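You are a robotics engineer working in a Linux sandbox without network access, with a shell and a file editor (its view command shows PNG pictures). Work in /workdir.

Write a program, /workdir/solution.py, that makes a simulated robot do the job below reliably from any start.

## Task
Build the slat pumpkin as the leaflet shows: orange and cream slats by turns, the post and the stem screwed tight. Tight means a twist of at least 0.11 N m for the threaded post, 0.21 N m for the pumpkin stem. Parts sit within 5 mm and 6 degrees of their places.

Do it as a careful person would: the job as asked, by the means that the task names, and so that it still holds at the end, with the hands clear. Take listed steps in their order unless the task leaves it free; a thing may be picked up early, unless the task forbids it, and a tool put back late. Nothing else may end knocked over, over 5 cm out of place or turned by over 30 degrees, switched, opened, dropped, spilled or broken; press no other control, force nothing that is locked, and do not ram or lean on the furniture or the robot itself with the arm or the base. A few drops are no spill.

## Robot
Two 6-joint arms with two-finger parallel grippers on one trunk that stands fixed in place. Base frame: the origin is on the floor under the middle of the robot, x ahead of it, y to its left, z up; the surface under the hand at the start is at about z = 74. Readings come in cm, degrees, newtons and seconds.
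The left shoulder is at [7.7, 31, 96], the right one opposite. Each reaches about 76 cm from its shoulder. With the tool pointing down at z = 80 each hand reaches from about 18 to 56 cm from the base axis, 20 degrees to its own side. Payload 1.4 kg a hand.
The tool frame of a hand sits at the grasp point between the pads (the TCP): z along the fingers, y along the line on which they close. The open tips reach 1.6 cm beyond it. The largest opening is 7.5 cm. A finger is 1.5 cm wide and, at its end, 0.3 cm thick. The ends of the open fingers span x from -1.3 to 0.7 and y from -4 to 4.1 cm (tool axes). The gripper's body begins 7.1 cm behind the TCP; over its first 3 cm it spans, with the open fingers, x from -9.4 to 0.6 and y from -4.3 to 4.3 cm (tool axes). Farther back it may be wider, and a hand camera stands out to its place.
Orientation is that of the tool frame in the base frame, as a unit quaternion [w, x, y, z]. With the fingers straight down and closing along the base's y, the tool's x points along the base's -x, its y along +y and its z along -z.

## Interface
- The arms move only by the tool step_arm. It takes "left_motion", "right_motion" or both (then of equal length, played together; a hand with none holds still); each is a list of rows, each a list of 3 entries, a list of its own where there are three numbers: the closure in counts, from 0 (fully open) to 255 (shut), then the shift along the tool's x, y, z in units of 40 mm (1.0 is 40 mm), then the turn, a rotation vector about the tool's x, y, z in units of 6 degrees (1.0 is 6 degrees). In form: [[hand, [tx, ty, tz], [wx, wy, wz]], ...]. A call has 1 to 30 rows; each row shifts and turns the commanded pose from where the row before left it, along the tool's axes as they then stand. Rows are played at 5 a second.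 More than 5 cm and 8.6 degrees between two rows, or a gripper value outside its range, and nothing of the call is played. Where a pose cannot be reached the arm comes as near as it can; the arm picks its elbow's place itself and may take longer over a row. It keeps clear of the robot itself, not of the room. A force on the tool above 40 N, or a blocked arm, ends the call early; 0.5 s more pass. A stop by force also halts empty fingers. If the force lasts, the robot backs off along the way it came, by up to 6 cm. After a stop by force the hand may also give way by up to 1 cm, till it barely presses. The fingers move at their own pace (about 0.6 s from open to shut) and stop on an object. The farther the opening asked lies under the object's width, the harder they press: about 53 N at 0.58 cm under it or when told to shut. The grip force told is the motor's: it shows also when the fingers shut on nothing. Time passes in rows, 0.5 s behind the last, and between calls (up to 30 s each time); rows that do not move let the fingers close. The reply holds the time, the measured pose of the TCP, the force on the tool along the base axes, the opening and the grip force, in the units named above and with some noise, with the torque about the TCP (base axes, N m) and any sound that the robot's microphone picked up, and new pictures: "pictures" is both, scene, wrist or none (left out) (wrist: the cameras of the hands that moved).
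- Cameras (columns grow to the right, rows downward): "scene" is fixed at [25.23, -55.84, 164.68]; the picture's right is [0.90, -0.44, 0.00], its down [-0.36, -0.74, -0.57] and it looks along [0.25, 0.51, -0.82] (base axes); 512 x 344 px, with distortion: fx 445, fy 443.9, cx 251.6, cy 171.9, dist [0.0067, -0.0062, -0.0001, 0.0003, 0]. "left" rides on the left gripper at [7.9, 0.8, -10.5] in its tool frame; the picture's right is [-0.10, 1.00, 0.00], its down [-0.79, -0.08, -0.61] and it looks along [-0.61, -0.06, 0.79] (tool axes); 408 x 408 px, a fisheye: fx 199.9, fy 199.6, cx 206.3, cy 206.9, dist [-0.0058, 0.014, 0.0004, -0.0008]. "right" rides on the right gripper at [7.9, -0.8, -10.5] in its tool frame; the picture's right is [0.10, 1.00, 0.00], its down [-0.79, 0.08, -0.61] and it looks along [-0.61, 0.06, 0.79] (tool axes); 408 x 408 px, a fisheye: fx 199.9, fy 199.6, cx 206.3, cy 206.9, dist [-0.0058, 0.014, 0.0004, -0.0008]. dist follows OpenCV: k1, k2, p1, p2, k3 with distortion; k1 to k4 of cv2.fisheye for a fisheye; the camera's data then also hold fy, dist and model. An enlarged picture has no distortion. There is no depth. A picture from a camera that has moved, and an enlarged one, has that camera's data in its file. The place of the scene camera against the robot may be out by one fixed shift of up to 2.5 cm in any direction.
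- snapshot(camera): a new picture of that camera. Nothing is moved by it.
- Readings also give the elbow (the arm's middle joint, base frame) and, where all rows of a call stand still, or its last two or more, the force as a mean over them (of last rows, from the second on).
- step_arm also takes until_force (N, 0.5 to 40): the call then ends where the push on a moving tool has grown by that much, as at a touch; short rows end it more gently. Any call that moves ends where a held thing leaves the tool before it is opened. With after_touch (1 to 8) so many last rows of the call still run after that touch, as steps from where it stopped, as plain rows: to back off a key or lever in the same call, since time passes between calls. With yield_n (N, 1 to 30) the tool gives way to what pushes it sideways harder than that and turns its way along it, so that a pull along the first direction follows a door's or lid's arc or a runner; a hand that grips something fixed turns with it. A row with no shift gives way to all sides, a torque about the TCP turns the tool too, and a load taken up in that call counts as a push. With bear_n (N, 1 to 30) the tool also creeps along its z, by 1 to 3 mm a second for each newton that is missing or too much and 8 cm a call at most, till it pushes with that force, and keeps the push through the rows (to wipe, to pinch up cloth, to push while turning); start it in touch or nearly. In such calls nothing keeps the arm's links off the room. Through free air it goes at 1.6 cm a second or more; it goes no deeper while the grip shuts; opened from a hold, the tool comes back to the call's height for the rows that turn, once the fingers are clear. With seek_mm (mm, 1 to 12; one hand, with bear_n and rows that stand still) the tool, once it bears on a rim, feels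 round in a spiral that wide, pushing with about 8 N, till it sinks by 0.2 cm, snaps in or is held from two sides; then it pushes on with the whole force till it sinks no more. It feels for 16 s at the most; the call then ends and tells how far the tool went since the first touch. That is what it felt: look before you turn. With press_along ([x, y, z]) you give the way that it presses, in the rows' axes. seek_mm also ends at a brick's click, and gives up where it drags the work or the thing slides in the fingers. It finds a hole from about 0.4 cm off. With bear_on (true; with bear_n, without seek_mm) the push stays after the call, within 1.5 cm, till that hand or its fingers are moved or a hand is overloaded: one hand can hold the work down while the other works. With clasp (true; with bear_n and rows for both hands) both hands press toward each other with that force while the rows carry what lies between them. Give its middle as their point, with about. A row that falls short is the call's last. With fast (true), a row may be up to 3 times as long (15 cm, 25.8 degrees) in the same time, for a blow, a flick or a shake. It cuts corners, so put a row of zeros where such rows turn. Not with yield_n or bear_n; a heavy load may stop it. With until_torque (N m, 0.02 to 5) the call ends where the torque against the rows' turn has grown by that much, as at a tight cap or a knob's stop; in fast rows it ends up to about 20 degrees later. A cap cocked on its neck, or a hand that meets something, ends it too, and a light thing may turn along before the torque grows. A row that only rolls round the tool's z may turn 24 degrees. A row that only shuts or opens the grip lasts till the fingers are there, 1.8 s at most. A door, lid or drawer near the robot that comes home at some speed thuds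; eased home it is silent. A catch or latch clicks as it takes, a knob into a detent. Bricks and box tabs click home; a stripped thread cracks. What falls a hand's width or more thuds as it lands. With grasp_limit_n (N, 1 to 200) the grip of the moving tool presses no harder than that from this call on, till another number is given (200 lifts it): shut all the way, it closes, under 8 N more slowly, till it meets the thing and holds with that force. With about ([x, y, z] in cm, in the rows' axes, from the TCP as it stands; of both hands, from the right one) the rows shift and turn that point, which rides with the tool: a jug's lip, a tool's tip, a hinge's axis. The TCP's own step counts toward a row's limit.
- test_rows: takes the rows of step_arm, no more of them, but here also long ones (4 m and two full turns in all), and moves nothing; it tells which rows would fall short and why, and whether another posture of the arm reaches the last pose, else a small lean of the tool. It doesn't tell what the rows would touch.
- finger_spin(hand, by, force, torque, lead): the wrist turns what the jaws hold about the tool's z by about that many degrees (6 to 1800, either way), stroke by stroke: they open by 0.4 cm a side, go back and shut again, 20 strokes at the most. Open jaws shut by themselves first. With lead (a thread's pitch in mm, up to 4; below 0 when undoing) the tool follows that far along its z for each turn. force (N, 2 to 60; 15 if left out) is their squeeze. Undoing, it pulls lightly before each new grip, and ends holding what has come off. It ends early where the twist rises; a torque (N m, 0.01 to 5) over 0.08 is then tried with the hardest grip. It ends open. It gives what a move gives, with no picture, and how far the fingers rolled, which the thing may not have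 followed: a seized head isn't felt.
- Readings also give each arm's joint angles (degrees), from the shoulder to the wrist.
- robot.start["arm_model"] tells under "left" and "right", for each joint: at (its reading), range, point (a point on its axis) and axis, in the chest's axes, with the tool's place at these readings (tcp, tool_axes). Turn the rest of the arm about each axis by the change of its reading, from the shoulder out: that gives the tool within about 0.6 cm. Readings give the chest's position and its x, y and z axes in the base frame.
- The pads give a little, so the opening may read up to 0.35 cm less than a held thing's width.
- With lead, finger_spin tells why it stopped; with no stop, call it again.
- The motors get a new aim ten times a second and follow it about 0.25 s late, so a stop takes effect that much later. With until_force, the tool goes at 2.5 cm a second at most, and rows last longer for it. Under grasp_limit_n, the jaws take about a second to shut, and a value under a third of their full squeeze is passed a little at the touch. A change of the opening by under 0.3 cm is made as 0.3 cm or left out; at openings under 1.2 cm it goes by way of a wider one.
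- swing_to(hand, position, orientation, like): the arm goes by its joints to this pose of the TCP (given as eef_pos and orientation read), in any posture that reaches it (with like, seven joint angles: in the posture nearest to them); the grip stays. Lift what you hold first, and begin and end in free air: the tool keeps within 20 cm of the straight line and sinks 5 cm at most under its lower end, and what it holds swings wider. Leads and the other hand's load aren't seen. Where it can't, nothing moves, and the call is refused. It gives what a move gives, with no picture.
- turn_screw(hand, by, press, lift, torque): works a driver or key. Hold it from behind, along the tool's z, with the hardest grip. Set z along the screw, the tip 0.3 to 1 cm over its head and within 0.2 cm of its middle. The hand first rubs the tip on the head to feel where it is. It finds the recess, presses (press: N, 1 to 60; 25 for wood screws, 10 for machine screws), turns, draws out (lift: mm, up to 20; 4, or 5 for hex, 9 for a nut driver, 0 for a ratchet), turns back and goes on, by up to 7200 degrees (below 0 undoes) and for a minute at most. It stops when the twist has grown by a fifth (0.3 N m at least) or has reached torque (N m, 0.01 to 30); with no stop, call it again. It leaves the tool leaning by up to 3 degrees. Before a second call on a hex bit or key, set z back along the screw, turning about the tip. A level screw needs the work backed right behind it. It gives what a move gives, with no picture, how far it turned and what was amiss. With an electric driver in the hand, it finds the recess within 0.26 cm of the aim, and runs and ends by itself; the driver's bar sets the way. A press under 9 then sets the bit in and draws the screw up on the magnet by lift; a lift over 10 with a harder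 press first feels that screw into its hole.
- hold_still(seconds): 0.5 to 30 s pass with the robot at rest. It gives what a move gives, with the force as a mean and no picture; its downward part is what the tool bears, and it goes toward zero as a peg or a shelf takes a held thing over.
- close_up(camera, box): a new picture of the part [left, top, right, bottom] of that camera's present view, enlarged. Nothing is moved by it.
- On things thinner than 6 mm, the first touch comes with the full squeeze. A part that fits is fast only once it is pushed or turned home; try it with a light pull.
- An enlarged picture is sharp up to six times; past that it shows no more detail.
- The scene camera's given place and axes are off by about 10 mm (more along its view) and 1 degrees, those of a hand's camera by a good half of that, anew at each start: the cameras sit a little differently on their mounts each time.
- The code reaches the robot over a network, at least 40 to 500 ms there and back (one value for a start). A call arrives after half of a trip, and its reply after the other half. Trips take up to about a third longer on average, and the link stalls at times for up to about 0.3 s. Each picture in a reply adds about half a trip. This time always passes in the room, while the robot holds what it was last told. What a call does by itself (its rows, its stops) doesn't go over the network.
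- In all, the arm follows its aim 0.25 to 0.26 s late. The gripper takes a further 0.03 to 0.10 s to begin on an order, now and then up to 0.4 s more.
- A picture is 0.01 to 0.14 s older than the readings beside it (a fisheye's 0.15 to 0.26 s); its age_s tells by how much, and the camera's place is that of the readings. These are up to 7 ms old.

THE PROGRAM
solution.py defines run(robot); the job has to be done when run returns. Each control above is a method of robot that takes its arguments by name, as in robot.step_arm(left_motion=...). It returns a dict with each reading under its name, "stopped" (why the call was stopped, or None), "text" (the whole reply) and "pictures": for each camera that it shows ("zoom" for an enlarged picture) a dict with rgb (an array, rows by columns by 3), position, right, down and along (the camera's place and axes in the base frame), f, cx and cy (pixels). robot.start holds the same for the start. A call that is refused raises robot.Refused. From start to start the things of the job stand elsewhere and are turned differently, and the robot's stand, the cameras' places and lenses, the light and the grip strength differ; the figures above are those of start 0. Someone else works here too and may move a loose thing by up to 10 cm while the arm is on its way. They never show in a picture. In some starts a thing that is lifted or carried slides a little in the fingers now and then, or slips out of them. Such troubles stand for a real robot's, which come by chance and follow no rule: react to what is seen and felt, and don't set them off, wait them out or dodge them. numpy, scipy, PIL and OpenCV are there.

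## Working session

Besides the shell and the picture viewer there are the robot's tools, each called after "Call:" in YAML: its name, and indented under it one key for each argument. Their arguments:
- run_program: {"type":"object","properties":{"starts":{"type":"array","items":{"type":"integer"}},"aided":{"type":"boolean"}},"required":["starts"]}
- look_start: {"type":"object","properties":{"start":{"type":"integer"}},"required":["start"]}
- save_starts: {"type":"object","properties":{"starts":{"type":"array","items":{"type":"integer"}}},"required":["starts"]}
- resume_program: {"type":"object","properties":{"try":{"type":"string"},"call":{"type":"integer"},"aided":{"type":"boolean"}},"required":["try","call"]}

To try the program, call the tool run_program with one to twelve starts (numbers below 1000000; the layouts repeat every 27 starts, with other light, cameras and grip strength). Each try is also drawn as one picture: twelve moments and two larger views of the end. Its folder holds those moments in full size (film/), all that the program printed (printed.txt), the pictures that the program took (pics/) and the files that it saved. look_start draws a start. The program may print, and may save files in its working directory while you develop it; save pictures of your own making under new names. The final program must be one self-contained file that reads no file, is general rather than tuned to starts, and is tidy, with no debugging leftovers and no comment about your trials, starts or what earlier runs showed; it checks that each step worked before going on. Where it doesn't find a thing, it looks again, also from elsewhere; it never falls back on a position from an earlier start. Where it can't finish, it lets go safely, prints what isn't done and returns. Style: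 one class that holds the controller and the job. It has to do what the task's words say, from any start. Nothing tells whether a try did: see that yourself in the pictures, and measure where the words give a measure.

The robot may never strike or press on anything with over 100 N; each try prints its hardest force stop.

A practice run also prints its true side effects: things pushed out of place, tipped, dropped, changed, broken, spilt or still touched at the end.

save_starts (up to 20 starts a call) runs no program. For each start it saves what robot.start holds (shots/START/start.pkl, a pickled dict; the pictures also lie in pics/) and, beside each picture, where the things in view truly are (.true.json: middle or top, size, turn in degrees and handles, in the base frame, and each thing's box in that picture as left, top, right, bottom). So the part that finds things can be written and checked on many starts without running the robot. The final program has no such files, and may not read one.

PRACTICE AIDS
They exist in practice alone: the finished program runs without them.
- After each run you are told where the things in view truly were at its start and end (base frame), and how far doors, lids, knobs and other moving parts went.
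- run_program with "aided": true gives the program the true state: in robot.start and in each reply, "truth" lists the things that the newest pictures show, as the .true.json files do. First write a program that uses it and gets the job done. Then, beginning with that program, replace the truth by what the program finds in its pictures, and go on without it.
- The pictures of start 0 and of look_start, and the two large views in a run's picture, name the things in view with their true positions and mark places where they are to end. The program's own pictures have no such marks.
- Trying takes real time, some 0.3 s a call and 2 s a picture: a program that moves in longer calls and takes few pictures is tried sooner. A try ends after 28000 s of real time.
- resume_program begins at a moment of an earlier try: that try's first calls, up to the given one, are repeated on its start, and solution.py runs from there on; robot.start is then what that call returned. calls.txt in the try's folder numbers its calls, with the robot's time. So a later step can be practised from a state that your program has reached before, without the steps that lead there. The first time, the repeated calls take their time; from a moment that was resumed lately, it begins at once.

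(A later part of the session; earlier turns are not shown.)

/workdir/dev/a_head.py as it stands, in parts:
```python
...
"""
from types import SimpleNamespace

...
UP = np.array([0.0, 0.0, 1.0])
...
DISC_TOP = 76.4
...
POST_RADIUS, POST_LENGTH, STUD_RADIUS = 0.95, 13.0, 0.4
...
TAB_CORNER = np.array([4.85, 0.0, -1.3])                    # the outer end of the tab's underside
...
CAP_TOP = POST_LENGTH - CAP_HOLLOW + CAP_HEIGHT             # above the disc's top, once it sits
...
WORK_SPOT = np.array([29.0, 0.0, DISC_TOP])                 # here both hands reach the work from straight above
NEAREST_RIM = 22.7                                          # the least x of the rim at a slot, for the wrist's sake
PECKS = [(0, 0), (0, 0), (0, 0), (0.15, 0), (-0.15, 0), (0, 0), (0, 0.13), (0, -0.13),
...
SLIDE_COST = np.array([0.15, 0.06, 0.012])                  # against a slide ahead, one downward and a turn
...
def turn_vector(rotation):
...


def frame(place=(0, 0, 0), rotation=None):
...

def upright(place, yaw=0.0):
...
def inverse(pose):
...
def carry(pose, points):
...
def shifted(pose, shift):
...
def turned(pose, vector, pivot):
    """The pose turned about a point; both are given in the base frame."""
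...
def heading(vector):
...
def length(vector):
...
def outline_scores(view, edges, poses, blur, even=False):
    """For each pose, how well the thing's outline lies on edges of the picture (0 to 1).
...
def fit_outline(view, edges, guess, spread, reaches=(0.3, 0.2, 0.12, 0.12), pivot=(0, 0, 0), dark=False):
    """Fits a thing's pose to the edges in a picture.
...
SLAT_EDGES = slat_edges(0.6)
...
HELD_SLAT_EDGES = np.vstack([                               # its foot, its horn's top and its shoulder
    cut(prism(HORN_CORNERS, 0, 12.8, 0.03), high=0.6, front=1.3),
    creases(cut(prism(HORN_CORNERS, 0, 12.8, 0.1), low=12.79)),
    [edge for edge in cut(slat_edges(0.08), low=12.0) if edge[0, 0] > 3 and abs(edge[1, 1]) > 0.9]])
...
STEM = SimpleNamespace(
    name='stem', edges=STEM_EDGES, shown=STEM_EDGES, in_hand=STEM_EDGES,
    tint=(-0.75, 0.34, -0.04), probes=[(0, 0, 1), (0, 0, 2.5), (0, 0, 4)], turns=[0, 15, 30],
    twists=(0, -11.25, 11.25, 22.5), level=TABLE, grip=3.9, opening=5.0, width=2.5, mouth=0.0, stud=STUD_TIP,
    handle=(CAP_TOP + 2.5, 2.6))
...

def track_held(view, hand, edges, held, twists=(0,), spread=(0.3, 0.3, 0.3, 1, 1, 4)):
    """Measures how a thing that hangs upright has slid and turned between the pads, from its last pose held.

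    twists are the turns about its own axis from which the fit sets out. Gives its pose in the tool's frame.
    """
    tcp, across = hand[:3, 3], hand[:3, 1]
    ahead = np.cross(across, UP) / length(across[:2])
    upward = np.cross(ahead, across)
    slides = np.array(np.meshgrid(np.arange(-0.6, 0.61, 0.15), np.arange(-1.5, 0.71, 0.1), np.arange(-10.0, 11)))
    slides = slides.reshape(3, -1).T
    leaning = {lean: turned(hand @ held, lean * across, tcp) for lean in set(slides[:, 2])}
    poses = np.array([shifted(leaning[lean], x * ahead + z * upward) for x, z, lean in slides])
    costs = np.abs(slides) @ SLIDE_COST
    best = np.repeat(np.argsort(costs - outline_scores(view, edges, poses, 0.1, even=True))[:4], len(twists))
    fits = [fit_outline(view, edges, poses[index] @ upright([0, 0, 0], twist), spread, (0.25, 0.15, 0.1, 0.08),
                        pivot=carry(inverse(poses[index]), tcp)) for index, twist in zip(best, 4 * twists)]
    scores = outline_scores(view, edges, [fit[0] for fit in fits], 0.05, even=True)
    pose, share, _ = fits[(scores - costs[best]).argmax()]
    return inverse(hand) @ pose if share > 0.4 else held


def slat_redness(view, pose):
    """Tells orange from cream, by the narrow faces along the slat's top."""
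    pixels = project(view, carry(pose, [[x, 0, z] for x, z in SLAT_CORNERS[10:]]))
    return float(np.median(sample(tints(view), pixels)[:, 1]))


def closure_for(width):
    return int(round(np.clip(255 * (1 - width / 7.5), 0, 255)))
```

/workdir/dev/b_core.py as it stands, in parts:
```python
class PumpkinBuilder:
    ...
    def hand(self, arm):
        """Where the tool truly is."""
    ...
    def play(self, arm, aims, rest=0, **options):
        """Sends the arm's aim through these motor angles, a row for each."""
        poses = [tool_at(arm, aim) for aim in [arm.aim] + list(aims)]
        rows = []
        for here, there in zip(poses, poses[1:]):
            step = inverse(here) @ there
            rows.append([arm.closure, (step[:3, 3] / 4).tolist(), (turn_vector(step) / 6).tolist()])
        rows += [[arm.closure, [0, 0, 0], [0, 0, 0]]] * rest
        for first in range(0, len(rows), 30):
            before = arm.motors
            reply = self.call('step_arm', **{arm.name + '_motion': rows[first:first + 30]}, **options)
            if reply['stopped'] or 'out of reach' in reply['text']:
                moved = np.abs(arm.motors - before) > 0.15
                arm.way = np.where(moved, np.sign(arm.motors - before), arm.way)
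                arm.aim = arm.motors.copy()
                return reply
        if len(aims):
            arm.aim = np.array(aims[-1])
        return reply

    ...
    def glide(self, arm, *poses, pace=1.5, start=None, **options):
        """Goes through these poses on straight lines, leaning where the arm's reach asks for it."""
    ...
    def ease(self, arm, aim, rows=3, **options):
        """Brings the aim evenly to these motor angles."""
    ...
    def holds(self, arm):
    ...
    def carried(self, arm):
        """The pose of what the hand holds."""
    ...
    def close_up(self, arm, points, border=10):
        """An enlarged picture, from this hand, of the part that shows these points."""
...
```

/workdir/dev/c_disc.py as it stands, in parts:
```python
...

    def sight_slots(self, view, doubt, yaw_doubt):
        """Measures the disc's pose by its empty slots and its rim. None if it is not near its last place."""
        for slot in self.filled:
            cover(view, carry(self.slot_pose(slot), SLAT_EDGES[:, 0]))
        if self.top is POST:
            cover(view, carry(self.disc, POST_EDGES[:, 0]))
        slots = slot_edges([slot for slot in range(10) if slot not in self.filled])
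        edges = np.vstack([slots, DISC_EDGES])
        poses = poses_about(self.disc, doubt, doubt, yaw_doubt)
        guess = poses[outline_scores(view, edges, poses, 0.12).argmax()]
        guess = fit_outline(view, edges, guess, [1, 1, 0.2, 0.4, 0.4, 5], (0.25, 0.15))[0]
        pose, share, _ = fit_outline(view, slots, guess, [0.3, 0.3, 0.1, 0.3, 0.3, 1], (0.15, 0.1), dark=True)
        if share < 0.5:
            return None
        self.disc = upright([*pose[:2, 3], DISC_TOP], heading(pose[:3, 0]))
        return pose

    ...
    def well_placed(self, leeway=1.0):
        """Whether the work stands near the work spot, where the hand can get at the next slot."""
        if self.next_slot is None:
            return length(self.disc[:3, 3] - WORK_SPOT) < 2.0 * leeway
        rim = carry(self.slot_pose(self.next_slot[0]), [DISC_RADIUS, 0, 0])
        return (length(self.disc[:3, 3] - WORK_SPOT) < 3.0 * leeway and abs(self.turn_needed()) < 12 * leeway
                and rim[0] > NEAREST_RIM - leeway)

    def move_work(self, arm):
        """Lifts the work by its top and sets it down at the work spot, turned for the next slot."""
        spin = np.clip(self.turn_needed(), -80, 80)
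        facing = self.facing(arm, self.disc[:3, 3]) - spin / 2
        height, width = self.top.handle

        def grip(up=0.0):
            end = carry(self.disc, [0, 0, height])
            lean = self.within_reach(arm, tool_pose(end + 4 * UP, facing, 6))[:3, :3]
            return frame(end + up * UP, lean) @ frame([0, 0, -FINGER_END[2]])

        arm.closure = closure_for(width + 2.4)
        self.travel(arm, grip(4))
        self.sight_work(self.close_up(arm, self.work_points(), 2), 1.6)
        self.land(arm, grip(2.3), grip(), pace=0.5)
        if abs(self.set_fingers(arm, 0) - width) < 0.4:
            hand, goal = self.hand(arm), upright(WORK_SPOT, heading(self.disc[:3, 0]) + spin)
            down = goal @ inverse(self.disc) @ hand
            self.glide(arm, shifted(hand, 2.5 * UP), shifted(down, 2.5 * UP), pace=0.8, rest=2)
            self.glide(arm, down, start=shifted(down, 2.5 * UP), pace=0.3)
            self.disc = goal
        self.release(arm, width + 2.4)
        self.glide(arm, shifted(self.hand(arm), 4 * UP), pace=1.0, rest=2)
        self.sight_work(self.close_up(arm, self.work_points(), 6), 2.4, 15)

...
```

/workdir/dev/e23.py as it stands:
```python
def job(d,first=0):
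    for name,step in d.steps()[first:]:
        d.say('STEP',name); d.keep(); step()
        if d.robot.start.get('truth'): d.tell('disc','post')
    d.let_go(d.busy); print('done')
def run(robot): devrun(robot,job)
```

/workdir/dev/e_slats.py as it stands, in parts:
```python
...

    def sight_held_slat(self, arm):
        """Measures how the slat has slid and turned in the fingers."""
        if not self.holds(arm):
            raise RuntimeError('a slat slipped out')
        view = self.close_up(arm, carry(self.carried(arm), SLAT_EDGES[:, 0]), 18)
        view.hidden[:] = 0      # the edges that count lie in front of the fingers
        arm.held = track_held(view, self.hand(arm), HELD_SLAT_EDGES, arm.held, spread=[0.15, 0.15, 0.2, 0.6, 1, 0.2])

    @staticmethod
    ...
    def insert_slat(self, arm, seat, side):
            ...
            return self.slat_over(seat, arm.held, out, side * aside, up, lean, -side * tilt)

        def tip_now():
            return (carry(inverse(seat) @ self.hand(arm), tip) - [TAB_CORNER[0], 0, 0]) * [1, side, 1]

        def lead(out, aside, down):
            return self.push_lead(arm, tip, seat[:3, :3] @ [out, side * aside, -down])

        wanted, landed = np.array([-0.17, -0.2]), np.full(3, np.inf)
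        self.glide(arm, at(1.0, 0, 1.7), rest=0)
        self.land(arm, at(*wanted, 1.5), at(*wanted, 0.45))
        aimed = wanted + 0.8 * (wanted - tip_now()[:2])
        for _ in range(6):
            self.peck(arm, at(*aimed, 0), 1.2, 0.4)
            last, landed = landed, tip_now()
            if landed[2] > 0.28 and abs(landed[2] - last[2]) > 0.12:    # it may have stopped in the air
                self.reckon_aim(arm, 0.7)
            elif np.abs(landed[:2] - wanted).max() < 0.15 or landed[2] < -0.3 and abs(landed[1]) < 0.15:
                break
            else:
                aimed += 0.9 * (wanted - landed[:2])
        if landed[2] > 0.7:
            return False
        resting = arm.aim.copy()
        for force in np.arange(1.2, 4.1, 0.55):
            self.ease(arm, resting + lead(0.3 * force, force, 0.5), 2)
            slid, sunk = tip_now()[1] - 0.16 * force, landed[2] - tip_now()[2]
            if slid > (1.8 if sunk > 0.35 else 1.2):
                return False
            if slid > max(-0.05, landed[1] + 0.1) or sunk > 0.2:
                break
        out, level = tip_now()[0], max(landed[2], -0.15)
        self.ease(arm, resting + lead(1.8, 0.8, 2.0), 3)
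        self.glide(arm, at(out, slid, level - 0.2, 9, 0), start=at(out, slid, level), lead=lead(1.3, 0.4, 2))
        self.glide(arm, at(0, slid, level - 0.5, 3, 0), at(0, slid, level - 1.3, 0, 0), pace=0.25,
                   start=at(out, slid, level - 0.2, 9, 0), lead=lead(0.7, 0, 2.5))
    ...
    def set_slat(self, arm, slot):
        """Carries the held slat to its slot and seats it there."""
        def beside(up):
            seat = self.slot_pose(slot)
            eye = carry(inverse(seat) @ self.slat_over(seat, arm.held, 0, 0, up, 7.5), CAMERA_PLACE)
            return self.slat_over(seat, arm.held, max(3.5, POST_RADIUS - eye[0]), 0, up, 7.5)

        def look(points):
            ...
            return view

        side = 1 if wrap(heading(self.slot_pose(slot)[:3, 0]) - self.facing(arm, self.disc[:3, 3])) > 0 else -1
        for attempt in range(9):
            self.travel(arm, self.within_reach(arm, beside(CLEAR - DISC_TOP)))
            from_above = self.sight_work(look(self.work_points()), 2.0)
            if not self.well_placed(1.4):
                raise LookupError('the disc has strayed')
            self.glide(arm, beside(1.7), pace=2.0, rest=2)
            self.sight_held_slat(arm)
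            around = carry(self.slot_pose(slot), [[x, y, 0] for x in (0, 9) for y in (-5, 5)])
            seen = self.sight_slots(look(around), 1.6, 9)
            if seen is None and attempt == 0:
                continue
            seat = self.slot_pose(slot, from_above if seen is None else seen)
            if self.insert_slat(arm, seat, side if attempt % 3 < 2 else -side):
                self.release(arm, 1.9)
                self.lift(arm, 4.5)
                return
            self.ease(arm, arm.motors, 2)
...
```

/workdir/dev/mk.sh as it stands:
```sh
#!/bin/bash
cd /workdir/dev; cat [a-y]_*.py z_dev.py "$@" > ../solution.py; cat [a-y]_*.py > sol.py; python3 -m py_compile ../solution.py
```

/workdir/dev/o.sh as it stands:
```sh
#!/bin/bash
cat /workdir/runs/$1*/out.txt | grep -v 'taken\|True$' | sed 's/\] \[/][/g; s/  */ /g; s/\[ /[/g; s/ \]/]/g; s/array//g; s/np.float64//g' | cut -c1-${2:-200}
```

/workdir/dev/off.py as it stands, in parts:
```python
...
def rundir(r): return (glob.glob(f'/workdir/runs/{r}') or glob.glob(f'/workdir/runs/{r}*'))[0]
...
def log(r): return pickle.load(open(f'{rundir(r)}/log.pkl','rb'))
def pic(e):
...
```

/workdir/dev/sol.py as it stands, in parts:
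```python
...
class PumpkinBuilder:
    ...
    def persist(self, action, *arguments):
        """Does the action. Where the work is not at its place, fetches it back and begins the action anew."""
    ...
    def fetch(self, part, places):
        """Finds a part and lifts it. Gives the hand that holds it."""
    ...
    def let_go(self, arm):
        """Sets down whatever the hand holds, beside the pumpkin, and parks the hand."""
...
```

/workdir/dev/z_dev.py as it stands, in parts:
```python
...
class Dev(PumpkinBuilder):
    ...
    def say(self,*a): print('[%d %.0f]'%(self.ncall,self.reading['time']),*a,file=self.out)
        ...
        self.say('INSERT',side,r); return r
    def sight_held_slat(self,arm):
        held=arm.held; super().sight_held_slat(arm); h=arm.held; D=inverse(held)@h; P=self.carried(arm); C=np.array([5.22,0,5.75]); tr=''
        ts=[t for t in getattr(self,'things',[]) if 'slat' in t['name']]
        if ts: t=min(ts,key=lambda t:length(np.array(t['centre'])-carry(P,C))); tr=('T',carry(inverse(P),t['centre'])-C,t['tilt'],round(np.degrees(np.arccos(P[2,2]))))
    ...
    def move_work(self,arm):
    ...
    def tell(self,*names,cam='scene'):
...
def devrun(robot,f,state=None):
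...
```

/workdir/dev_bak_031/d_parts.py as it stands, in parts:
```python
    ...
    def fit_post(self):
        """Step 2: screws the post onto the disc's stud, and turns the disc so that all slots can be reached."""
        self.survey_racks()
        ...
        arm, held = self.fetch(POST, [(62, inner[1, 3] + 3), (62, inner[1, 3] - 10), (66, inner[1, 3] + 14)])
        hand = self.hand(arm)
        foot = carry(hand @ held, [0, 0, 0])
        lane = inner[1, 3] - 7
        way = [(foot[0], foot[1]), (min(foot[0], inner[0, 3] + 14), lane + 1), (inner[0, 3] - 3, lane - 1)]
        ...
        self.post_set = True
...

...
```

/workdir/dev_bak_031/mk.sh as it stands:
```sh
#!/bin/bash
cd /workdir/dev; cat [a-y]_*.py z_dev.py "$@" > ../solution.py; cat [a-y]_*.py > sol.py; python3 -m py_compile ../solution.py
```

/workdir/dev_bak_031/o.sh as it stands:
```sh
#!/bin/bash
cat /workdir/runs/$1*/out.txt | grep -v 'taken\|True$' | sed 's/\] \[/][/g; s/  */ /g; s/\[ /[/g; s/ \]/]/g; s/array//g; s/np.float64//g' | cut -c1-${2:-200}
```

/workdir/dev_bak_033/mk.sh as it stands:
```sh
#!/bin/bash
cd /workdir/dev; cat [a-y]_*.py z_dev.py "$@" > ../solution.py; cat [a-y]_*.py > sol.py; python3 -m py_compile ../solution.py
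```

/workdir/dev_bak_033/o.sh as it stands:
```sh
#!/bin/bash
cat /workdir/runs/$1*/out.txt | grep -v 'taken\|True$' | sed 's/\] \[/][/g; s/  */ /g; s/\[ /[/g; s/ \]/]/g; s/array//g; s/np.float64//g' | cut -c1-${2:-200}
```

```bash
cd /workdir/dev; python3 - <<'EOF'
def sub(f,a,b,n=1):
    s=open(f).read(); assert s.count(a)==n,(f,a,s.count(a)); open(f,'w').write(s.replace(a,b))
sub('c_disc.py',"def sight_slots(self, view, doubt, yaw_doubt):","def sight_slots(self, view, doubt, yaw_doubt, least=0.3):")
sub('c_disc.py',"""        if share < 0.5:
            return None
        self.disc = upright([*pose""","""        if share < 0.5 or outline_scores(view, edges, [pose], 0.12)[0] < least:
            return None
        self.disc = upright([*pose""")
sub('e_slats.py',"look(around), 1.6, 9)","look(around), 1.6, 9, 0.18)")
EOF
./mk.sh e23.py; cat > t46.py <<'EOF'
# table of insertions
from off import *
import sys,re
num=lambda s:[float(x) for x in re.findall(r'-?\d+\.\d*',s)]
for r in sys.argv[1:]:
    L={e['n']:e for e in log(r)}; rows=[]
    def disc(n):
        t=[t for t in L[n]['reply'].get('truth') or [] if 'disc' in t['name']]
        return np.array(t[0]['centre'][:2]) if t else np.array([np.nan]*2)
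    for l in open(rundir(r)+'/out.txt'):
        n=int(l.split()[0][1:]) if l[0]=='[' else 0
        if 'SLOT' in l: slot=l.split()[4:6]
        if '] held' in l and 'tab' in l: hd=num(l.split('tab')[1])
        if '   . ' in l: rows.append((n,num(l.split('   . ')[1])))
        if 'INSERT' in l:
            side=int(l.split()[3]); ok=l.split()[4]
            P=np.array([x[1] for x in rows]); P[:,1]*=side; ns=[x[0] for x in rows]
            np_=[len(L[k]['kw'].get('left_motion') or L[k]['kw'].get('right_motion')) for k in ns]
            pk=[i for i in range(3,len(P)) if np_[i]>=6 and P[i,4]>6 and P[i-1,2]>P[i,2]+0.3 and P[i-1,2]>0.5]; k=pk[-1] if pk else 2; full=abs(P[-1,4])<5; j=len(P)-5 if full else len(P)-1
            f=lambda v:' '.join('%5.2f'%x for x in v)
            print(r[9:],n,slot[0][0],'%4s'%slot[1],'h',f([hd[0],hd[2]]),'pk',len(pk),'land',f(P[k,:3]),'st',j-k,f(P[j,:3]),'end',f(P[-1,:3]),'d%.1f'%length(disc(ns[-1])-disc(ns[0])),'' if ok=='True' else 'FAIL')
            rows=[]
EOF
python3 t46.py 035_start{16,3,26,4,7,9}
```

```text
16 260 l -152 h  0.15 -0.05 pk 1 land -0.05 -0.26  0.12 st 6  0.19  1.89 -0.66 end  0.78  1.47 -1.23 d1.8 
16 297 l  -81 h  0.41 -0.31 pk 2 land -0.21 -0.19  0.18 st 4  0.04  0.54  0.01 end  0.16  0.13 -1.20 d0.2 
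16 334 l   -9 h  0.06  0.00 pk 1 land -0.30 -0.28  0.11 st 6  0.39  1.41 -0.34 end  0.64  1.02 -1.19 d1.3 
16 372 r   63 h  0.45 -0.21 pk 2 land -0.17 -0.27  0.13 st 4  0.04  0.52  0.07 end  0.15  0.10 -1.22 d0.1 
16 408 r  135 h  0.04 -0.08 pk 1 land -0.09 -0.33  0.07 st 5  0.11  1.15 -0.55 end  0.18  0.91 -1.28 d0.9 
16 465 r    0 h -0.08  0.05 pk 3 land -0.03 -0.14  0.07 st 6  0.04  0.43 -0.04 end -0.05  0.05 -1.22 d0.0 
16 500 r   72 h  0.42 -0.48 pk 2 land -0.11 -0.15 -0.02 st 2  0.02  0.26 -0.03 end  0.30  0.15 -1.41 d0.0 
16 536 r  144 h  0.68 -0.55 pk 1 land -0.06 -0.30  0.12 st 5  0.10  0.88 -0.34 end  0.05  0.35 -1.19 d0.4 
16 573 l -142 h  1.80 -0.72 pk 1 land -0.25 -0.28 -0.10 st 5 -0.11  1.13 -0.54 end  0.34  0.70 -1.40 d0.4 
16 607 l  -72 h  0.04 -0.05 pk 2 land -0.13 -0.12  0.09 st 1  0.03  0.19 -0.18 end  0.05  0.05 -1.25 d0.0 
3 264 l -135 h  0.05 -0.05 pk 1 land -0.07 -0.20  0.04 st 6  0.29  1.17 -0.42 end  0.48  0.97 -1.18 d0.9 
3 298 l  -66 h  0.00 -0.02 pk 2 land -0.28 -0.07 -0.00 st 1 -0.16  0.15 -0.24 end -0.11  0.02 -1.30 d0.0 
3 335 l    7 h  0.02 -0.02 pk 1 land -0.07 -0.34  0.12 st 6  0.13  0.48 -0.03 end -0.09  0.04 -1.16 d0.0 
3 371 r   78 h -0.06  0.07 pk 1 land -0.19 -0.28  0.14 st 4  0.26  0.77 -0.20 end  0.12  0.69 -1.21 d0.6 
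3 423 r  144 h -0.10  0.11 pk 1 land -0.02 -0.33  0.06 st 10  0.25  0.51 -0.15 end  0.25  0.51 -0.15 d0.0 FAIL
3 471 r  144 h -0.02  0.02 pk 2 land -0.20 -0.25  0.07 st 4  0.02  0.83 -0.36 end  0.20  0.66 -1.32 d0.4 
3 527 r    1 h  0.80  0.05 pk 5 land -0.04 -0.28  0.12 st 1 -0.12  0.10 -0.17 end  0.36 -0.09 -1.17 d0.2 
3 564 r   73 h -0.12  0.18 pk 3 land -0.24 -0.17  0.08 st 2 -0.03  0.25 -0.01 end -0.10  0.10 -1.27 d0.0 
3 599 r  145 h -0.32  0.22 pk 2 land -0.27 -0.18  0.11 st 2 -0.04  0.23 -0.30 end  0.06  0.11 -1.22 d0.1 
3 633 l -143 h -0.04 -0.03 pk 1 land -0.24 -0.10  0.16 st 2 -0.01  0.17 -0.39 end  0.02  0.05 -1.15 d0.0 
3 669 l  -70 h  0.04 -0.03 pk 3 land -0.05 -0.18  0.12 st 1  0.05  0.17  0.02 end -0.13 -0.00 -1.29 d0.0 
26 274 l -144 h  0.05 -0.08 pk 2 land -0.03 -0.14  0.08 st 5  0.05  1.02 -0.36 end  0.26  0.63 -1.27 d0.4 
26 308 l  -74 h  0.08 -0.07 pk 1 land -0.15 -0.19  0.13 st 3  0.25  0.66 -0.02 end  0.17  0.36 -1.27 d0.3 
26 342 l   -3 h  0.10 -0.06 pk 2 land -0.22 -0.19  0.14 st 1 -0.08  0.15 -0.36 end  0.12  0.11 -1.11 d0.2 
26 378 r   70 h  0.03  0.03 pk 2 land -0.10 -0.11  0.06 st 2 -0.08  0.43 -0.10 end -0.07  0.12 -1.28 d0.1 
26 419 r  142 h  0.14  0.02 pk 3 land -0.17 -0.29  0.17 st 6 -0.41  0.66  0.04 end  0.34  0.37 -1.25 d0.4 
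26 470 r    0 h  0.00  0.01 pk 1 land -0.07 -0.15  0.08 st 4  0.35  0.45  0.01 end -0.02  0.00 -1.26 d0.1 
26 505 r   72 h  0.09  0.08 pk 1 land -0.02 -0.28  0.16 st 4 -0.06  0.43 -0.04 end  0.04  0.15 -1.23 d0.1 
26 543 r  144 h  0.15  0.02 pk 2 land -0.17 -0.13  0.10 st 5 -0.23  1.35 -0.66 end  0.20  0.85 -1.27 d0.8 
26 580 l -143 h  0.08 -0.16 pk 1 land -0.30 -0.23  0.06 st 5 -0.06  1.07 -0.34 end -0.02  0.63 -1.30 d0.5 
4 302 l -144 h  0.03 -0.02 pk 1 land -0.05 -0.15  0.04 st 3  0.01  0.70 -0.46 end  0.14  0.49 -1.27 d0.4 
4 345 l  -74 h  0.07  0.00 pk 6 land -0.24 -0.21  0.10 st 2  0.01  0.24 -0.24 end  0.01  0.09 -1.28 d0.1 
4 384 l   -2 h  0.01  0.03 pk 3 land -0.05 -0.20  0.11 st 4  0.13  0.57 -0.26 end  0.26  0.38 -1.18 d0.5 
4 423 r   71 h -0.05 -0.11 pk 3 land -0.26 -0.23  0.18 st 3  0.02  0.34  0.09 end  0.03  0.15 -1.19 d0.0 
4 459 r  143 h  0.03 -0.13 pk 1 land -0.09 -0.23  0.13 st 5  0.21  0.95 -0.43 end  0.18  0.65 -1.29 d0.4 
4 508 r    0 h -0.09 -0.10 pk 1 land -0.04 -0.27  0.16 st 2  0.02  0.19 -0.16 end  0.01  0.04 -1.10 d0.1 
4 544 r   72 h  0.04 -0.16 pk 2 land -0.15 -0.13 -0.05 st 3  0.08  0.24 -0.26 end -0.04  0.05 -1.24 d0.0 
4 582 r  144 h  0.07 -0.21 pk 2 land -0.13 -0.29  0.16 st 5  0.20  1.11 -0.29 end  0.17  0.73 -1.26 d0.5 
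4 621 l -142 h  0.04 -0.03 pk 2 land -0.17 -0.28  0.00 st 5  0.15  0.91 -0.48 end  0.13  0.47 -1.33 d0.4 
4 654 l  -71 h  0.04  0.06 pk 1 land -0.03 -0.19  0.08 st 2  0.17  0.38  0.02 end  1.15  0.28 -0.04 d0.0 FAIL
4 677 l  -71 h -0.14  0.02 pk 3 land -0.11 -0.07 -0.28 st 2  0.05  0.33 -0.40 end -0.01 -0.05 -1.31 d0.0 
7 307 l -144 h  0.08  0.02 pk 1 land -0.20 -0.23  0.16 st 6 -0.29  1.22 -0.27 end -0.08  0.60 -1.23 d0.4 
7 343 l  -74 h -0.03 -0.00 pk 1 land -0.09 -0.27  0.18 st 5  0.14  0.63  0.09 end  0.08  0.12 -1.20 d0.1 
7 381 l   -2 h  0.01  0.05 pk 2 land -0.25 -0.34  0.14 st 5  0.26  0.59 -0.03 end  0.04  0.27 -1.16 d0.3 
7 419 r   71 h  0.02  0.03 pk 1 land -0.10 -0.32  0.10 st 6  0.19  0.45  0.02 end  0.01  0.01 -1.31 d0.0 
7 452 r  143 h  0.04 -0.02 pk 1 land -0.24 -0.14  0.04 st 2 -0.07  0.36 -0.59 end  0.10  0.21 -1.28 d0.2 
7 501 r   -1 h -1.56 -0.60 pk 1 land -0.03 -0.25 -0.22 st 2 -0.01  0.15 -0.43 end  1.03 -0.11 -0.46 d0.0 FAIL
7 522 r   -1 h  1.60  0.43 pk 1 land -0.19 -0.29 -0.17 st 4 -0.06  0.11 -0.39 end -0.11 -0.12 -1.54 d0.0 
7 559 r   71 h  0.03 -0.02 pk 2 land -0.16 -0.17  0.09 st 4  0.19  0.77 -0.28 end  0.09  0.52 -1.26 d0.4 
7 600 r  145 h  0.04 -0.05 pk 3 land -0.23 -0.32  0.10 st 6 -0.16  1.01 -0.42 end  0.04  0.51 -1.24 d0.4 
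7 638 l -141 h  0.02 -0.03 pk 1 land -0.24 -0.30  0.09 st 6 -0.20  1.22 -0.41 end -0.01  0.64 -1.23 d0.5 
9 273 l -144 h  0.08 -0.05 pk 3 land -0.07 -0.08  0.06 st 2 -0.09  0.51 -0.29 end -0.07  0.31 -1.27 d0.2 
9 307 l  -73 h  0.07 -0.07 pk 1 land -0.06 -0.20  0.14 st 3  0.24  0.61 -0.12 end  0.22  0.36 -1.28 d0.3 
9 342 l   -3 h  0.07 -0.05 pk 2 land -0.16 -0.10 -0.21 st 2 -0.02  0.21 -0.52 end  0.02  0.05 -1.21 d0.0 
9 377 r   70 h  0.01 -0.14 pk 1 land -0.06 -0.10  0.16 st 3  0.11  0.50  0.10 end  0.03  0.08 -1.17 d0.0 
9 414 r  142 h -0.01 -0.16 pk 1 land -0.25 -0.30  0.08 st 6 -0.12  0.49 -0.06 end  0.19  0.32 -1.34 d0.2 
9 469 r   -1 h  0.09 -0.13 pk 2 land -0.13 -0.31  0.13 st 6  0.31  0.90 -0.21 end  0.14  0.42 -1.12 d0.4 
9 502 r   69 h  0.07 -0.19 pk 1 land -0.24 -0.34  0.14 st 2 -0.08  0.29  0.10 end  0.01 -0.01 -1.25 d0.0 
9 541 r  141 h  0.01 -0.25 pk 2 land -0.17 -0.34  0.17 st 6 -0.18  0.41  0.04 end -0.04  0.47 -1.17 d0.4 
9 579 l -144 h  0.04 -0.10 pk 1 land -0.23 -0.27 -0.00 st 6 -0.04  1.00 -0.44 end  0.00  0.44 -1.36 d0.4 
9 611 l  -74 h  0.08 -0.07 pk 1 land -0.03 -0.16  0.08 st 1  0.04  0.14 -0.44 end  0.06 -0.02 -1.32 d0.0 
```

```bash
cd /workdir/dev; for s in 7 3 16; do ./o.sh 035_start$s 110 | grep "held.*tab" | awk '{print $1,$6,$7,$8,$9,$11,$12,$13,$14,$15}' | tr '\n' '|'; echo; done; ./o.sh 035_start3 110 | sed -n '/^\[40[0-9] /,/^\[42[5-9] /p' | head -30;  python3 t63.py 035_start7:489,508 035_start3:508,585 035_start16:558,521
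```

```text
[291 [0.08 -0.04 0.02] -0.5 [-0.09 -0.34 -0.44] 9 8|[328 [-0.03 0.01 -0.] -0.4 [0.02 -0.03 -0.32] 9 7|[364 [0.01 0.01 0.05] -0.3 [0.03 -0.13 -0.08] 7 7|[403 [0.02 -0. 0.03] -0.8 [0.38 0.17 -0.29] 9 7|[440 [0.04 0.01 -0.02] -0.5 [0.18 -0.04 -0.28] 8 7|[489 [-1.56 -0.08 -0.6] 7.8 [0.57 0.34 0.74] 8 15|[508 [1.6 0.1 0.43] -6.9 [-0.3 0.44 0.32] 1 1|[543 [0.03 -0. -0.02] -0.7 [0.31 0.13 -0.25] 8 7|[580 [0.04 0.01 -0.05] -0.5 [0.16 0.01 -0.33] 8 7|[622 [0.02 0.01 -0.03] -0.7 [-0.09 -0.38 -0.48] 9 7|
[248 [0.05 -0.04 -0.05] -0.3 [0.07 -0.15 -0.3] 8 7|[285 [0. -0.02 -0.02] -0.3 [0.07 0.02 -0.32] 9 8|[319 [0.02 -0.03 -0.02] -0.6 [0.04 0. -0.12] 8 7|[357 [-0.06 0.01 0.07] -0.9 [0.1 -0. -0.35] 8 6|[407 [-0.1 0.02 0.11] -0.9 [0.05 0.07 -0.42] 9 7|[455 [-0.02 -0.01 0.02] -0.0 [0.07 0.09 -0.4] 9 7|[508 [0.8 0.1 0.05] -5.3 [-0.25 0.02 -0.09] 8 2|[548 [-0.12 0.01 0.18] -0.9 [0.03 0.05 -0.33] 8 7|[585 [-0.32 -0.02 0.22] -0.7 [0.05 0.15 -0.33] 9 7|[621 [-0.04 -0.02 -0.03] -0.5 [0.07 -0.13 -0.29] 8 7|[654 [0.04 -0.02 -0.03] -0.4 [0.06 -0.03 -0.28] 8 7|
[244 [0.15 0. -0.05] -0.6 [-0.19 -0.06 -0.38] 10 8|[281 [0.41 -0. -0.31] -2.4 [0.24 0.28 -0.36] 7 5|[318 [0.06 -0.01 0.] -0.6 [0.35 -0.13 -0.17] 8 7|[356 [0.45 -0.04 -0.21] -2.7 [0.36 -0.14 -0.29] 6 5|[393 [0.04 -0.01 -0.08] -0.5 [-0.1 -0.13 -0.31] 9 7|[445 [-0.08 -0.05 0.05] -0.2 [0.35 0.19 -0.15] 8 7|[486 [0.42 -0. -0.48] -0.2 [0.1 0. -0.09] 6 8|[521 [0.68 -0.04 -0.55] -3.9 [-0.09 -0.03 -0.37] 5 4|[558 [1.8 -0.11 -0.72] -8.2 [-0.57 0.07 -0.2] 3 0|[594 [0.04 -0.01 -0.05] -0.2 [0.28 0.18 -0.3] 8 7|
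[403 780] PICKED right orange 1.36 [45.18 -35.02 76.] 0.5 [-0.26 0. -0.16]
[403 780] SLOT 4 right 144
[405 786] disc (([28.09, 0.17, 76.55]), ([0.18, 0.27, -0.32]))
[407 790] held True tab [-0.1 0.02 0.11] -0.9 T [0.05 0.07 -0.42] 9 7
[408 790] disc (([27.94, 0.12, 76.56]), ([0.35, 0.21, -0.27]))
[409 793] . [1.04 0.05 1.52][-6. 10.2 -0.] F [-0.4 -0.3 0.1]
[410 794] . [-0.19 0.06 1.31][-5.8 10.4 0.2] F [0.1 0.2 -0.3]
[411 796] . [-0.07 -0.46 0.52][-6.2 9.8 0.1] F [-0.1 -1.1 -4.2]
[412 797] . [-0.45 -0.07 1.07][-5.9 10.3 -0.2] F [0. 0.8 2.]
[413 800] . [-0.02 -0.33 0.06][-6.3 9.6 0.2] F [-0.3 -1.8 -6.4]
[414 801] . [0.14 -0.23 0.01][-6.2 9.4 0.3] F [-0.1 -0.6 -6.9]
[415 803] . [0.19 -0.15 0.01][-6.1 9.4 0.3] F [0. -0.2 -7.2]
[416 804] . [0.25 -0. -0.02][-5.9 9.4 0.3] F [0.1 0.2 -7.5]
[417 806] . [0.22 0.12 -0.03][-5.7 9.3 0.2] F [0.3 0.7 -7.3]
[418 807] . [0.22 0.22 -0.04][-5.5 9.3 0.3] F [0.5 1.2 -7.3]
[419 808] > right hand out of reach, approached as far as the arm can: row 1 (row 1: the arm would meet the ro
[419 808] . [0.25 0.43 -0.11][-5.1 9.2 0.3] F [0. 0. 0.]
[420 809] > right hand out of reach, approached as far as the arm can: row 1 (row 1: the arm would meet the ro
[420 809] . [0.26 0.47 -0.13][-5.1 9.2 0.3] F [0. 0. 0.]
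[421 810] > right hand out of reach, approached as far as the arm can: row 1 (row 1: the arm would meet the ro
[421 810] . [0.25 0.5 -0.16][-5. 9.2 0.3] F [0. 0. 0.]
[422 812] > right hand out of reach, approached as far as the arm can: row 1 (row 1: the arm would meet the ro
[422 812] . [0.25 0.5 -0.16][-5. 9.2 0.3] F [0. 0. 0.]
[423 812] > right hand out of reach, approached as far as the arm can: row 1 (row 1: the arm would meet the ro
[423 812] . [0.25 0.51 -0.15][-5. 9.2 0.3] F [0. 0. 0.]
[423 812] INSERT 1 False
[428 820] disc (([27.26, -1.15, 76.47]), ([0.25, 0.12, 8.35]))
```

View /workdir/m1.png

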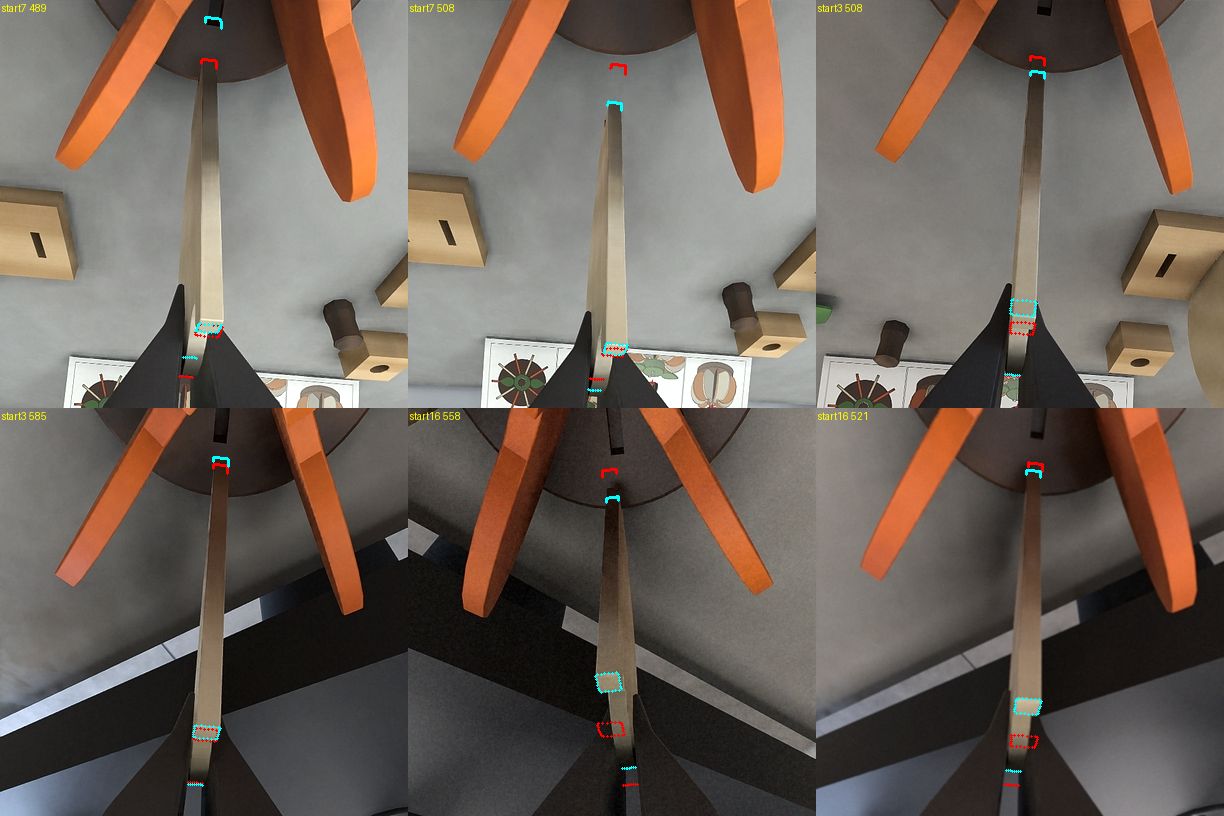

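```bash
cd /workdir/dev; python3 - <<'EOF'
def sub(f,a,b,n=1):
    s=open(f).read(); assert s.count(a)==n,(f,a,s.count(a)); open(f,'w').write(s.replace(a,b))
s=open('a_head.py').read(); i=s.index('def track_held'); j=s.index('def slat_redness')
s=s[:i]+'''def track_held(views, hand, edges, held, twists=(0,), spread=(0.3, 0.3, 0.3, 1, 1, 4)):
    """Measures how a thing that hangs upright has slid and turned between the pads, from its last pose held.

    The views show it against different grounds; twists are the turns about its own axis from which
    the fit sets out. Gives its pose in the tool's frame.
    """
    def scores(poses, blur):
        return np.mean([outline_scores(view, edges, poses, blur, even=True) for view in views], 0)

    tcp, across = hand[:3, 3], hand[:3, 1]
    ahead = np.cross(across, UP) / length(across[:2])
    upward = np.cross(ahead, across)
    slides = np.array(np.meshgrid(np.arange(-0.6, 0.61, 0.15), np.arange(-1.5, 0.71, 0.1), np.arange(-10.0, 11)))
    slides = slides.reshape(3, -1).T
    leaning = {lean: turned(hand @ held, lean * across, tcp) for lean in set(slides[:, 2])}
    poses = np.array([shifted(leaning[lean], x * ahead + z * upward) for x, z, lean in slides])
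    costs = np.abs(slides) @ SLIDE_COST
    fits = []
    for index, twist, view in product(np.argsort(costs - scores(poses, 0.1))[:4], twists, views):
        pose, share, _ = fit_outline(view, edges, poses[index] @ upright([0, 0, 0], twist), spread,
                                     (0.25, 0.15, 0.1, 0.08), pivot=carry(inverse(poses[index]), tcp))
        fits.append((pose, share, costs[index]))
    poses, shares, costs = zip(*fits)
    best = (scores(poses, 0.05) - costs).argmax()
    return inverse(hand) @ poses[best] if shares[best] > 0.4 else held


'''+s[j:]
s=s.replace("from types import","from itertools import product\nfrom types import")
s=s.replace("NEAREST_RIM = 22.7  ","SLAT_SPOT = np.array([30.0, 0.0, DISC_TOP])                 # here the wrists clear the chest at the near slots\nNEAREST_RIM = 23.3  ")
open('a_head.py','w').write(s)
sub('d_parts.py',"track_held(view,","track_held([view],")
sub('e_slats.py','''    def sight_held_slat(self, arm):
        """Measures how the slat has slid and turned in the fingers."""
        if not self.holds(arm):
            raise RuntimeError('a slat slipped out')
        view = self.close_up(arm, carry(self.carried(arm), SLAT_EDGES[:, 0]), 18)
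        view.hidden[:] = 0      # the edges that count lie in front of the fingers
        arm.held = track_held(view, self.hand(arm), HELD_SLAT_EDGES, arm.held, spread=[0.15, 0.15, 0.2, 0.6, 1, 0.2])
''','''    def view_held_slat(self, arm):
        if not self.holds(arm):
            raise RuntimeError('a slat slipped out')
        view = self.close_up(arm, carry(self.carried(arm), SLAT_EDGES[:, 0]), 18)
        view.hidden[:] = 0      # the edges that count lie in front of the fingers
        return view

    def sight_held_slat(self, arm, earlier):
        """Measures how the slat has slid and turned in the fingers, by a new view and one from elsewhere."""
        view = self.view_held_slat(arm)
        earlier.pose = view.pose
        arm.held = track_held([earlier, view], self.hand(arm), HELD_SLAT_EDGES, arm.held,
                              spread=[0.15, 0.15, 0.2, 0.6, 1, 0.2])
''')
sub('e_slats.py',"""            self.glide(arm, beside(1.7), pace=2.0, rest=2)
            self.sight_held_slat(arm)
""","""            aloft = self.view_held_slat(arm)
            self.glide(arm, beside(1.7), pace=2.0, rest=2)
            self.sight_held_slat(arm, aloft)
""")
sub('e_slats.py',"""            self.ease(arm, resting + lead(0.3 * force, force, 0.5), 2)
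""","""            reply = self.ease(arm, resting + lead(0.3 * force, force, 0.5), 2)
""")
sub('e_slats.py',"if slid > (1.8 if sunk > 0.35 else 1.2):","if slid > (1.8 if sunk > 0.35 else 1.2) or cut_short(reply):")
sub('b_core.py',"if reply['stopped'] or 'out of reach' in reply['text']:","if cut_short(reply):")
sub('a_head.py',"def closure_for","""def cut_short(reply):
    return bool(reply['stopped']) or 'out of reach' in reply['text']


def closure_for""")
sub('c_disc.py',"(length(self.disc[:3, 3] - WORK_SPOT) < 3.0 * leeway and","(length(self.disc[:3, 3] - SLAT_SPOT) < 3.0 * leeway and")
sub('c_disc.py',"""            hand, goal = self.hand(arm), upright(WORK_SPOT, heading(self.disc[:3, 0]) + spin)
""","""            hand = self.hand(arm)
            goal = upright(WORK_SPOT if self.next_slot is None else SLAT_SPOT, heading(self.disc[:3, 0]) + spin)
""")
sub('z_dev.py',"def sight_held_slat(self,arm):\n        held=arm.held; super().sight_held_slat(arm);","def sight_held_slat(self,arm,earlier):\n        held=arm.held; super().sight_held_slat(arm,earlier);")
EOF
./mk.sh e23.py; cat > t69.py <<'EOF'
# joint tracking offline: high disc picture + low picture
from off import *
for r in sys.argv[1:]:
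    L=log(r); o=[]
    for i,e in enumerate(L):
        if 'fit2' in e and len(e['fit2'][0])==len(HELD_SLAT_EDGES):
            v=pic(e); hand=e['arms'][e['kw']['camera']]['hand']; h0=e['held0']; v0=pic(L[i-2]); v0.pose=v.pose
            res=[]
            for V in ([v],[v0,v]):
                h=track_held(V,hand,HELD_SLAT_EDGES,h0,spread=[0.15, 0.15, 0.2, 0.6, 1, 0.2]); D=inverse(h0)@h
                res.append(np.r_[(carry(D,TAB_CORNER)-TAB_CORNER)[[0,2]],turn_vector(D)[1]])
            if np.abs(np.array(res)[:,:2]).max()>0.2: print(r,e['n'],*res)
EOF
time python3 t69.py 035_start{16,3,7,4,9,26}
```

```text
035_start16 281 [ 0.41 -0.31 -2.36] [ 0.41 -0.31 -2.36]
035_start16 356 [ 0.45 -0.21 -2.69] [ 0.45 -0.21 -2.69]
035_start16 486 [ 0.42 -0.48 -0.17] [ 0.08  0.44 -1.06]
035_start16 521 [ 0.68 -0.55 -3.89] [ 0.67 -0.54 -3.84]
035_start16 558 [ 1.8  -0.72 -8.23] [ 1.73 -0.72 -8.03]
035_start3 508 [ 0.8   0.05 -5.25] [ 0.8   0.05 -5.25]
035_start3 585 [-0.32  0.22 -0.66] [-0.32  0.22 -0.66]
035_start7 489 [-1.56 -0.6   7.81] [-0.   -0.04 -0.38]
035_start7 508 [ 1.6   0.43 -6.9 ] [-0.38 -0.19  2.24]
035_start4 565 [ 0.07 -0.21 -0.29] [ 0.07 -0.21 -0.29]
035_start9 364 [ 0.01 -0.14 -0.41] [ 0.01 -0.21 -0.12]
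035_start9 523 [ 0.01 -0.25 -0.01] [ 0.01 -0.25 -0.01]
real	1m32.237s
user	1m43.283s
sys	0m2.829s
```

```bash
cd /workdir/dev; python3 - <<'EOF'
def sub(f,a,b,n=1):
    s=open(f).read(); assert s.count(a)==n,(f,a,s.count(a)); open(f,'w').write(s.replace(a,b))
sub('e_slats.py',"np.array([-0.17, -0.2]), np.full","np.array([-0.19, -0.2]), np.full")
sub('e_slats.py',"lead(0.3 * force, force, 0.5)","lead(0.22 * force, force, 0.5)")
sub('e_slats.py',"""            self.glide(arm, beside(1.7), pace=2.0, rest=2)
""","""            self.glide(arm, beside(1.7, 2.2 * (attempt % 2)), pace=2.0, rest=2)
""")
sub('e_slats.py',"def beside(up):","def beside(up, farther=0.0):")
sub('e_slats.py',"max(3.5, POST_RADIUS - eye[0]), 0, up, 7.5)","max(3.5, POST_RADIUS - eye[0]) + farther, 0, up, 7.5)")
EOF
./o.sh 035_start9 100 | grep "STEP\|GRIP\|ONSTUD\|twist" | tail -14; cat > e27.py <<'EOF'
def displace(d,arm,to):
    keep=d.disc.copy(); old=WORK_SPOT.copy(); WORK_SPOT[:2]=to
    d.move_work(arm); WORK_SPOT[:]=old; d.tell('disc','cap','stem'); d.disc=keep; d.say('DISPLACED')
def job(d):
    displace(d,d.left,(34,7))
    arm=d.fetch(STEM, [(61, 9), (62, -8), (62, 26), (46, 8), (62, -26), (46, -12)])
    d.persist(d.start_thread, arm, STEM); d.tell('disc','cap','stem')
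    displace(d,arm,(24,-7))
    d.persist(d.screw_tight, arm, STEM, CAP_TOP + 3.7, 0.33); d.tell('disc','cap','stem')
    d.let_go(d.busy)
def run(robot): devrun(robot,job,('035_start9',CALL))
EOF
```

```text
[643 1003] ONSTUD cap
[652 1014] STEP the stem
[665 1034] GRIP stem left -25 16 2.6 [-0.08 -0. -0.02]
[676 1050] ONSTUD stem
[693 1087] twist 0.6 [0.07 0.04 0.05][28.78 -0.47] z 94.33 2.68
[707 1113] twist 0.6 [0.03 0.06 0.06][28.63 -0.3] z 94.35 2.65
[721 1139] twist 0.6 [0.01 0.06 0.07][28.94 -0.26] z 94.44 2.6
[735 1166] twist 0.6 [0.05 0.1 0.05][28.98 -0.21] z 94.27 2.63
[749 1192] twist 0.6 [0.05 0.1 0.1][28.94 -0.08] z 94.33 2.6
[763 1219] twist 0.6 [0.05 0.08 0.06][29.1 -0.05] z 94.28 2.6
[777 1246] twist 0.6 [0.05 0.05 0.07][29.02 -0.04] z 94.35 2.6
[791 1272] twist 0.6 [0.12 0.15 0.21][29.07 0.27] z 94.26 2.6
[805 1299] twist 1.6 [0.31 0.26 0.34][28.83 0.91] z 94.31 2.57
[819 1327] twist 2.6 [0.46 0.43 0.4][29.1 1.39] z 94.15 2.57
```

```bash
cd /workdir/dev; sed -i 's/CALL/652/' e27.py; ./mk.sh e27.py
```

```text
(no output)
```

Call:
resume_program:
  try: "035_start9"
  call: 652
  aided: true

```text
start 9: the program ran to its end; ended at 1527 s after 276 calls; force stops 0; side effects: none; picture: runs/036_start9/film.png
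truly, at the start (base frame, cm): slotted disc middle [42.0, -5.7, 75.8], turned -83.0 degrees; orange pumpkin slat middle [50.5, 33.7, 81.7], turned 0.0 degrees; cream pumpkin slat middle [50.5, 29.6, 81.7], turned 0.0 degrees; orange pumpkin slat middle [50.5, -21.4, 81.7], turned 0.0 degrees; cream pumpkin slat middle [50.5, 21.4, 81.7], turned 0.0 degrees; orange pumpkin slat middle [50.5, 25.5, 81.7], turned 0.0 degrees; cream pumpkin slat middle [50.5, -17.3, 81.7], turned 0.0 degrees; orange pumpkin slat middle [50.5, 17.3, 81.7], turned 0.0 degrees; cream pumpkin slat middle [50.5, -33.7, 81.7], turned 0.0 degrees; orange pumpkin slat middle [50.5, -29.6, 81.7], turned 0.0 degrees; cream pumpkin slat middle [50.5, -25.5, 81.7], turned 0.0 degrees; leaf cap middle [56.9, -4.8, 75.1], turned 92.0 degrees; threaded post middle [62.5, 20.0, 82.2], turned -90.0 degrees; pumpkin stem middle [50.7, 8.2, 76.4], turned -65.0 degrees; cone pick middle [22.5, -66.5, 78.1], turned -90.0 degrees; bow tie joiner middle [45.5, 46.9, 75.6], turned -90.0 degrees
truly, at the end (base frame, cm): slotted disc middle [28.6, 1.7, 75.8], turned 47.0 degrees; orange pumpkin slat middle [29.2, 6.9, 82.1], turned 84.0 degrees; cream pumpkin slat middle [32.2, 5.6, 82.1], turned 47.0 degrees; orange pumpkin slat middle [23.9, 3.9, 82.1], turned 156.0 degrees; cream pumpkin slat middle [33.3, -0.4, 82.1], turned -24.0 degrees; orange pumpkin slat middle [33.7, 2.8, 82.1], turned 11.0 degrees; cream pumpkin slat middle [26.1, 6.3, 82.1], turned 120.0 degrees; orange pumpkin slat middle [31.2, -2.8, 82.1], turned -60.0 degrees; cream pumpkin slat middle [28.0, -3.4, 82.1], turned -96.0 degrees; orange pumpkin slat middle [25.1, -2.1, 82.1], turned -132.0 degrees; cream pumpkin slat middle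 [23.5, 0.7, 82.1], turned -168.0 degrees; leaf cap middle [28.7, 1.8, 89.5], turned -169.0 degrees; threaded post middle [28.6, 1.7, 84.1], turned 59.0 degrees; pumpkin stem middle [28.6, 1.7, 93.0], turned 56.0 degrees; bow tie joiner middle [45.5, 46.9, 75.6], turned -90.0 degrees; bow tie joiner middle [45.5, 53.3, 75.6], turned -90.0 degrees
```

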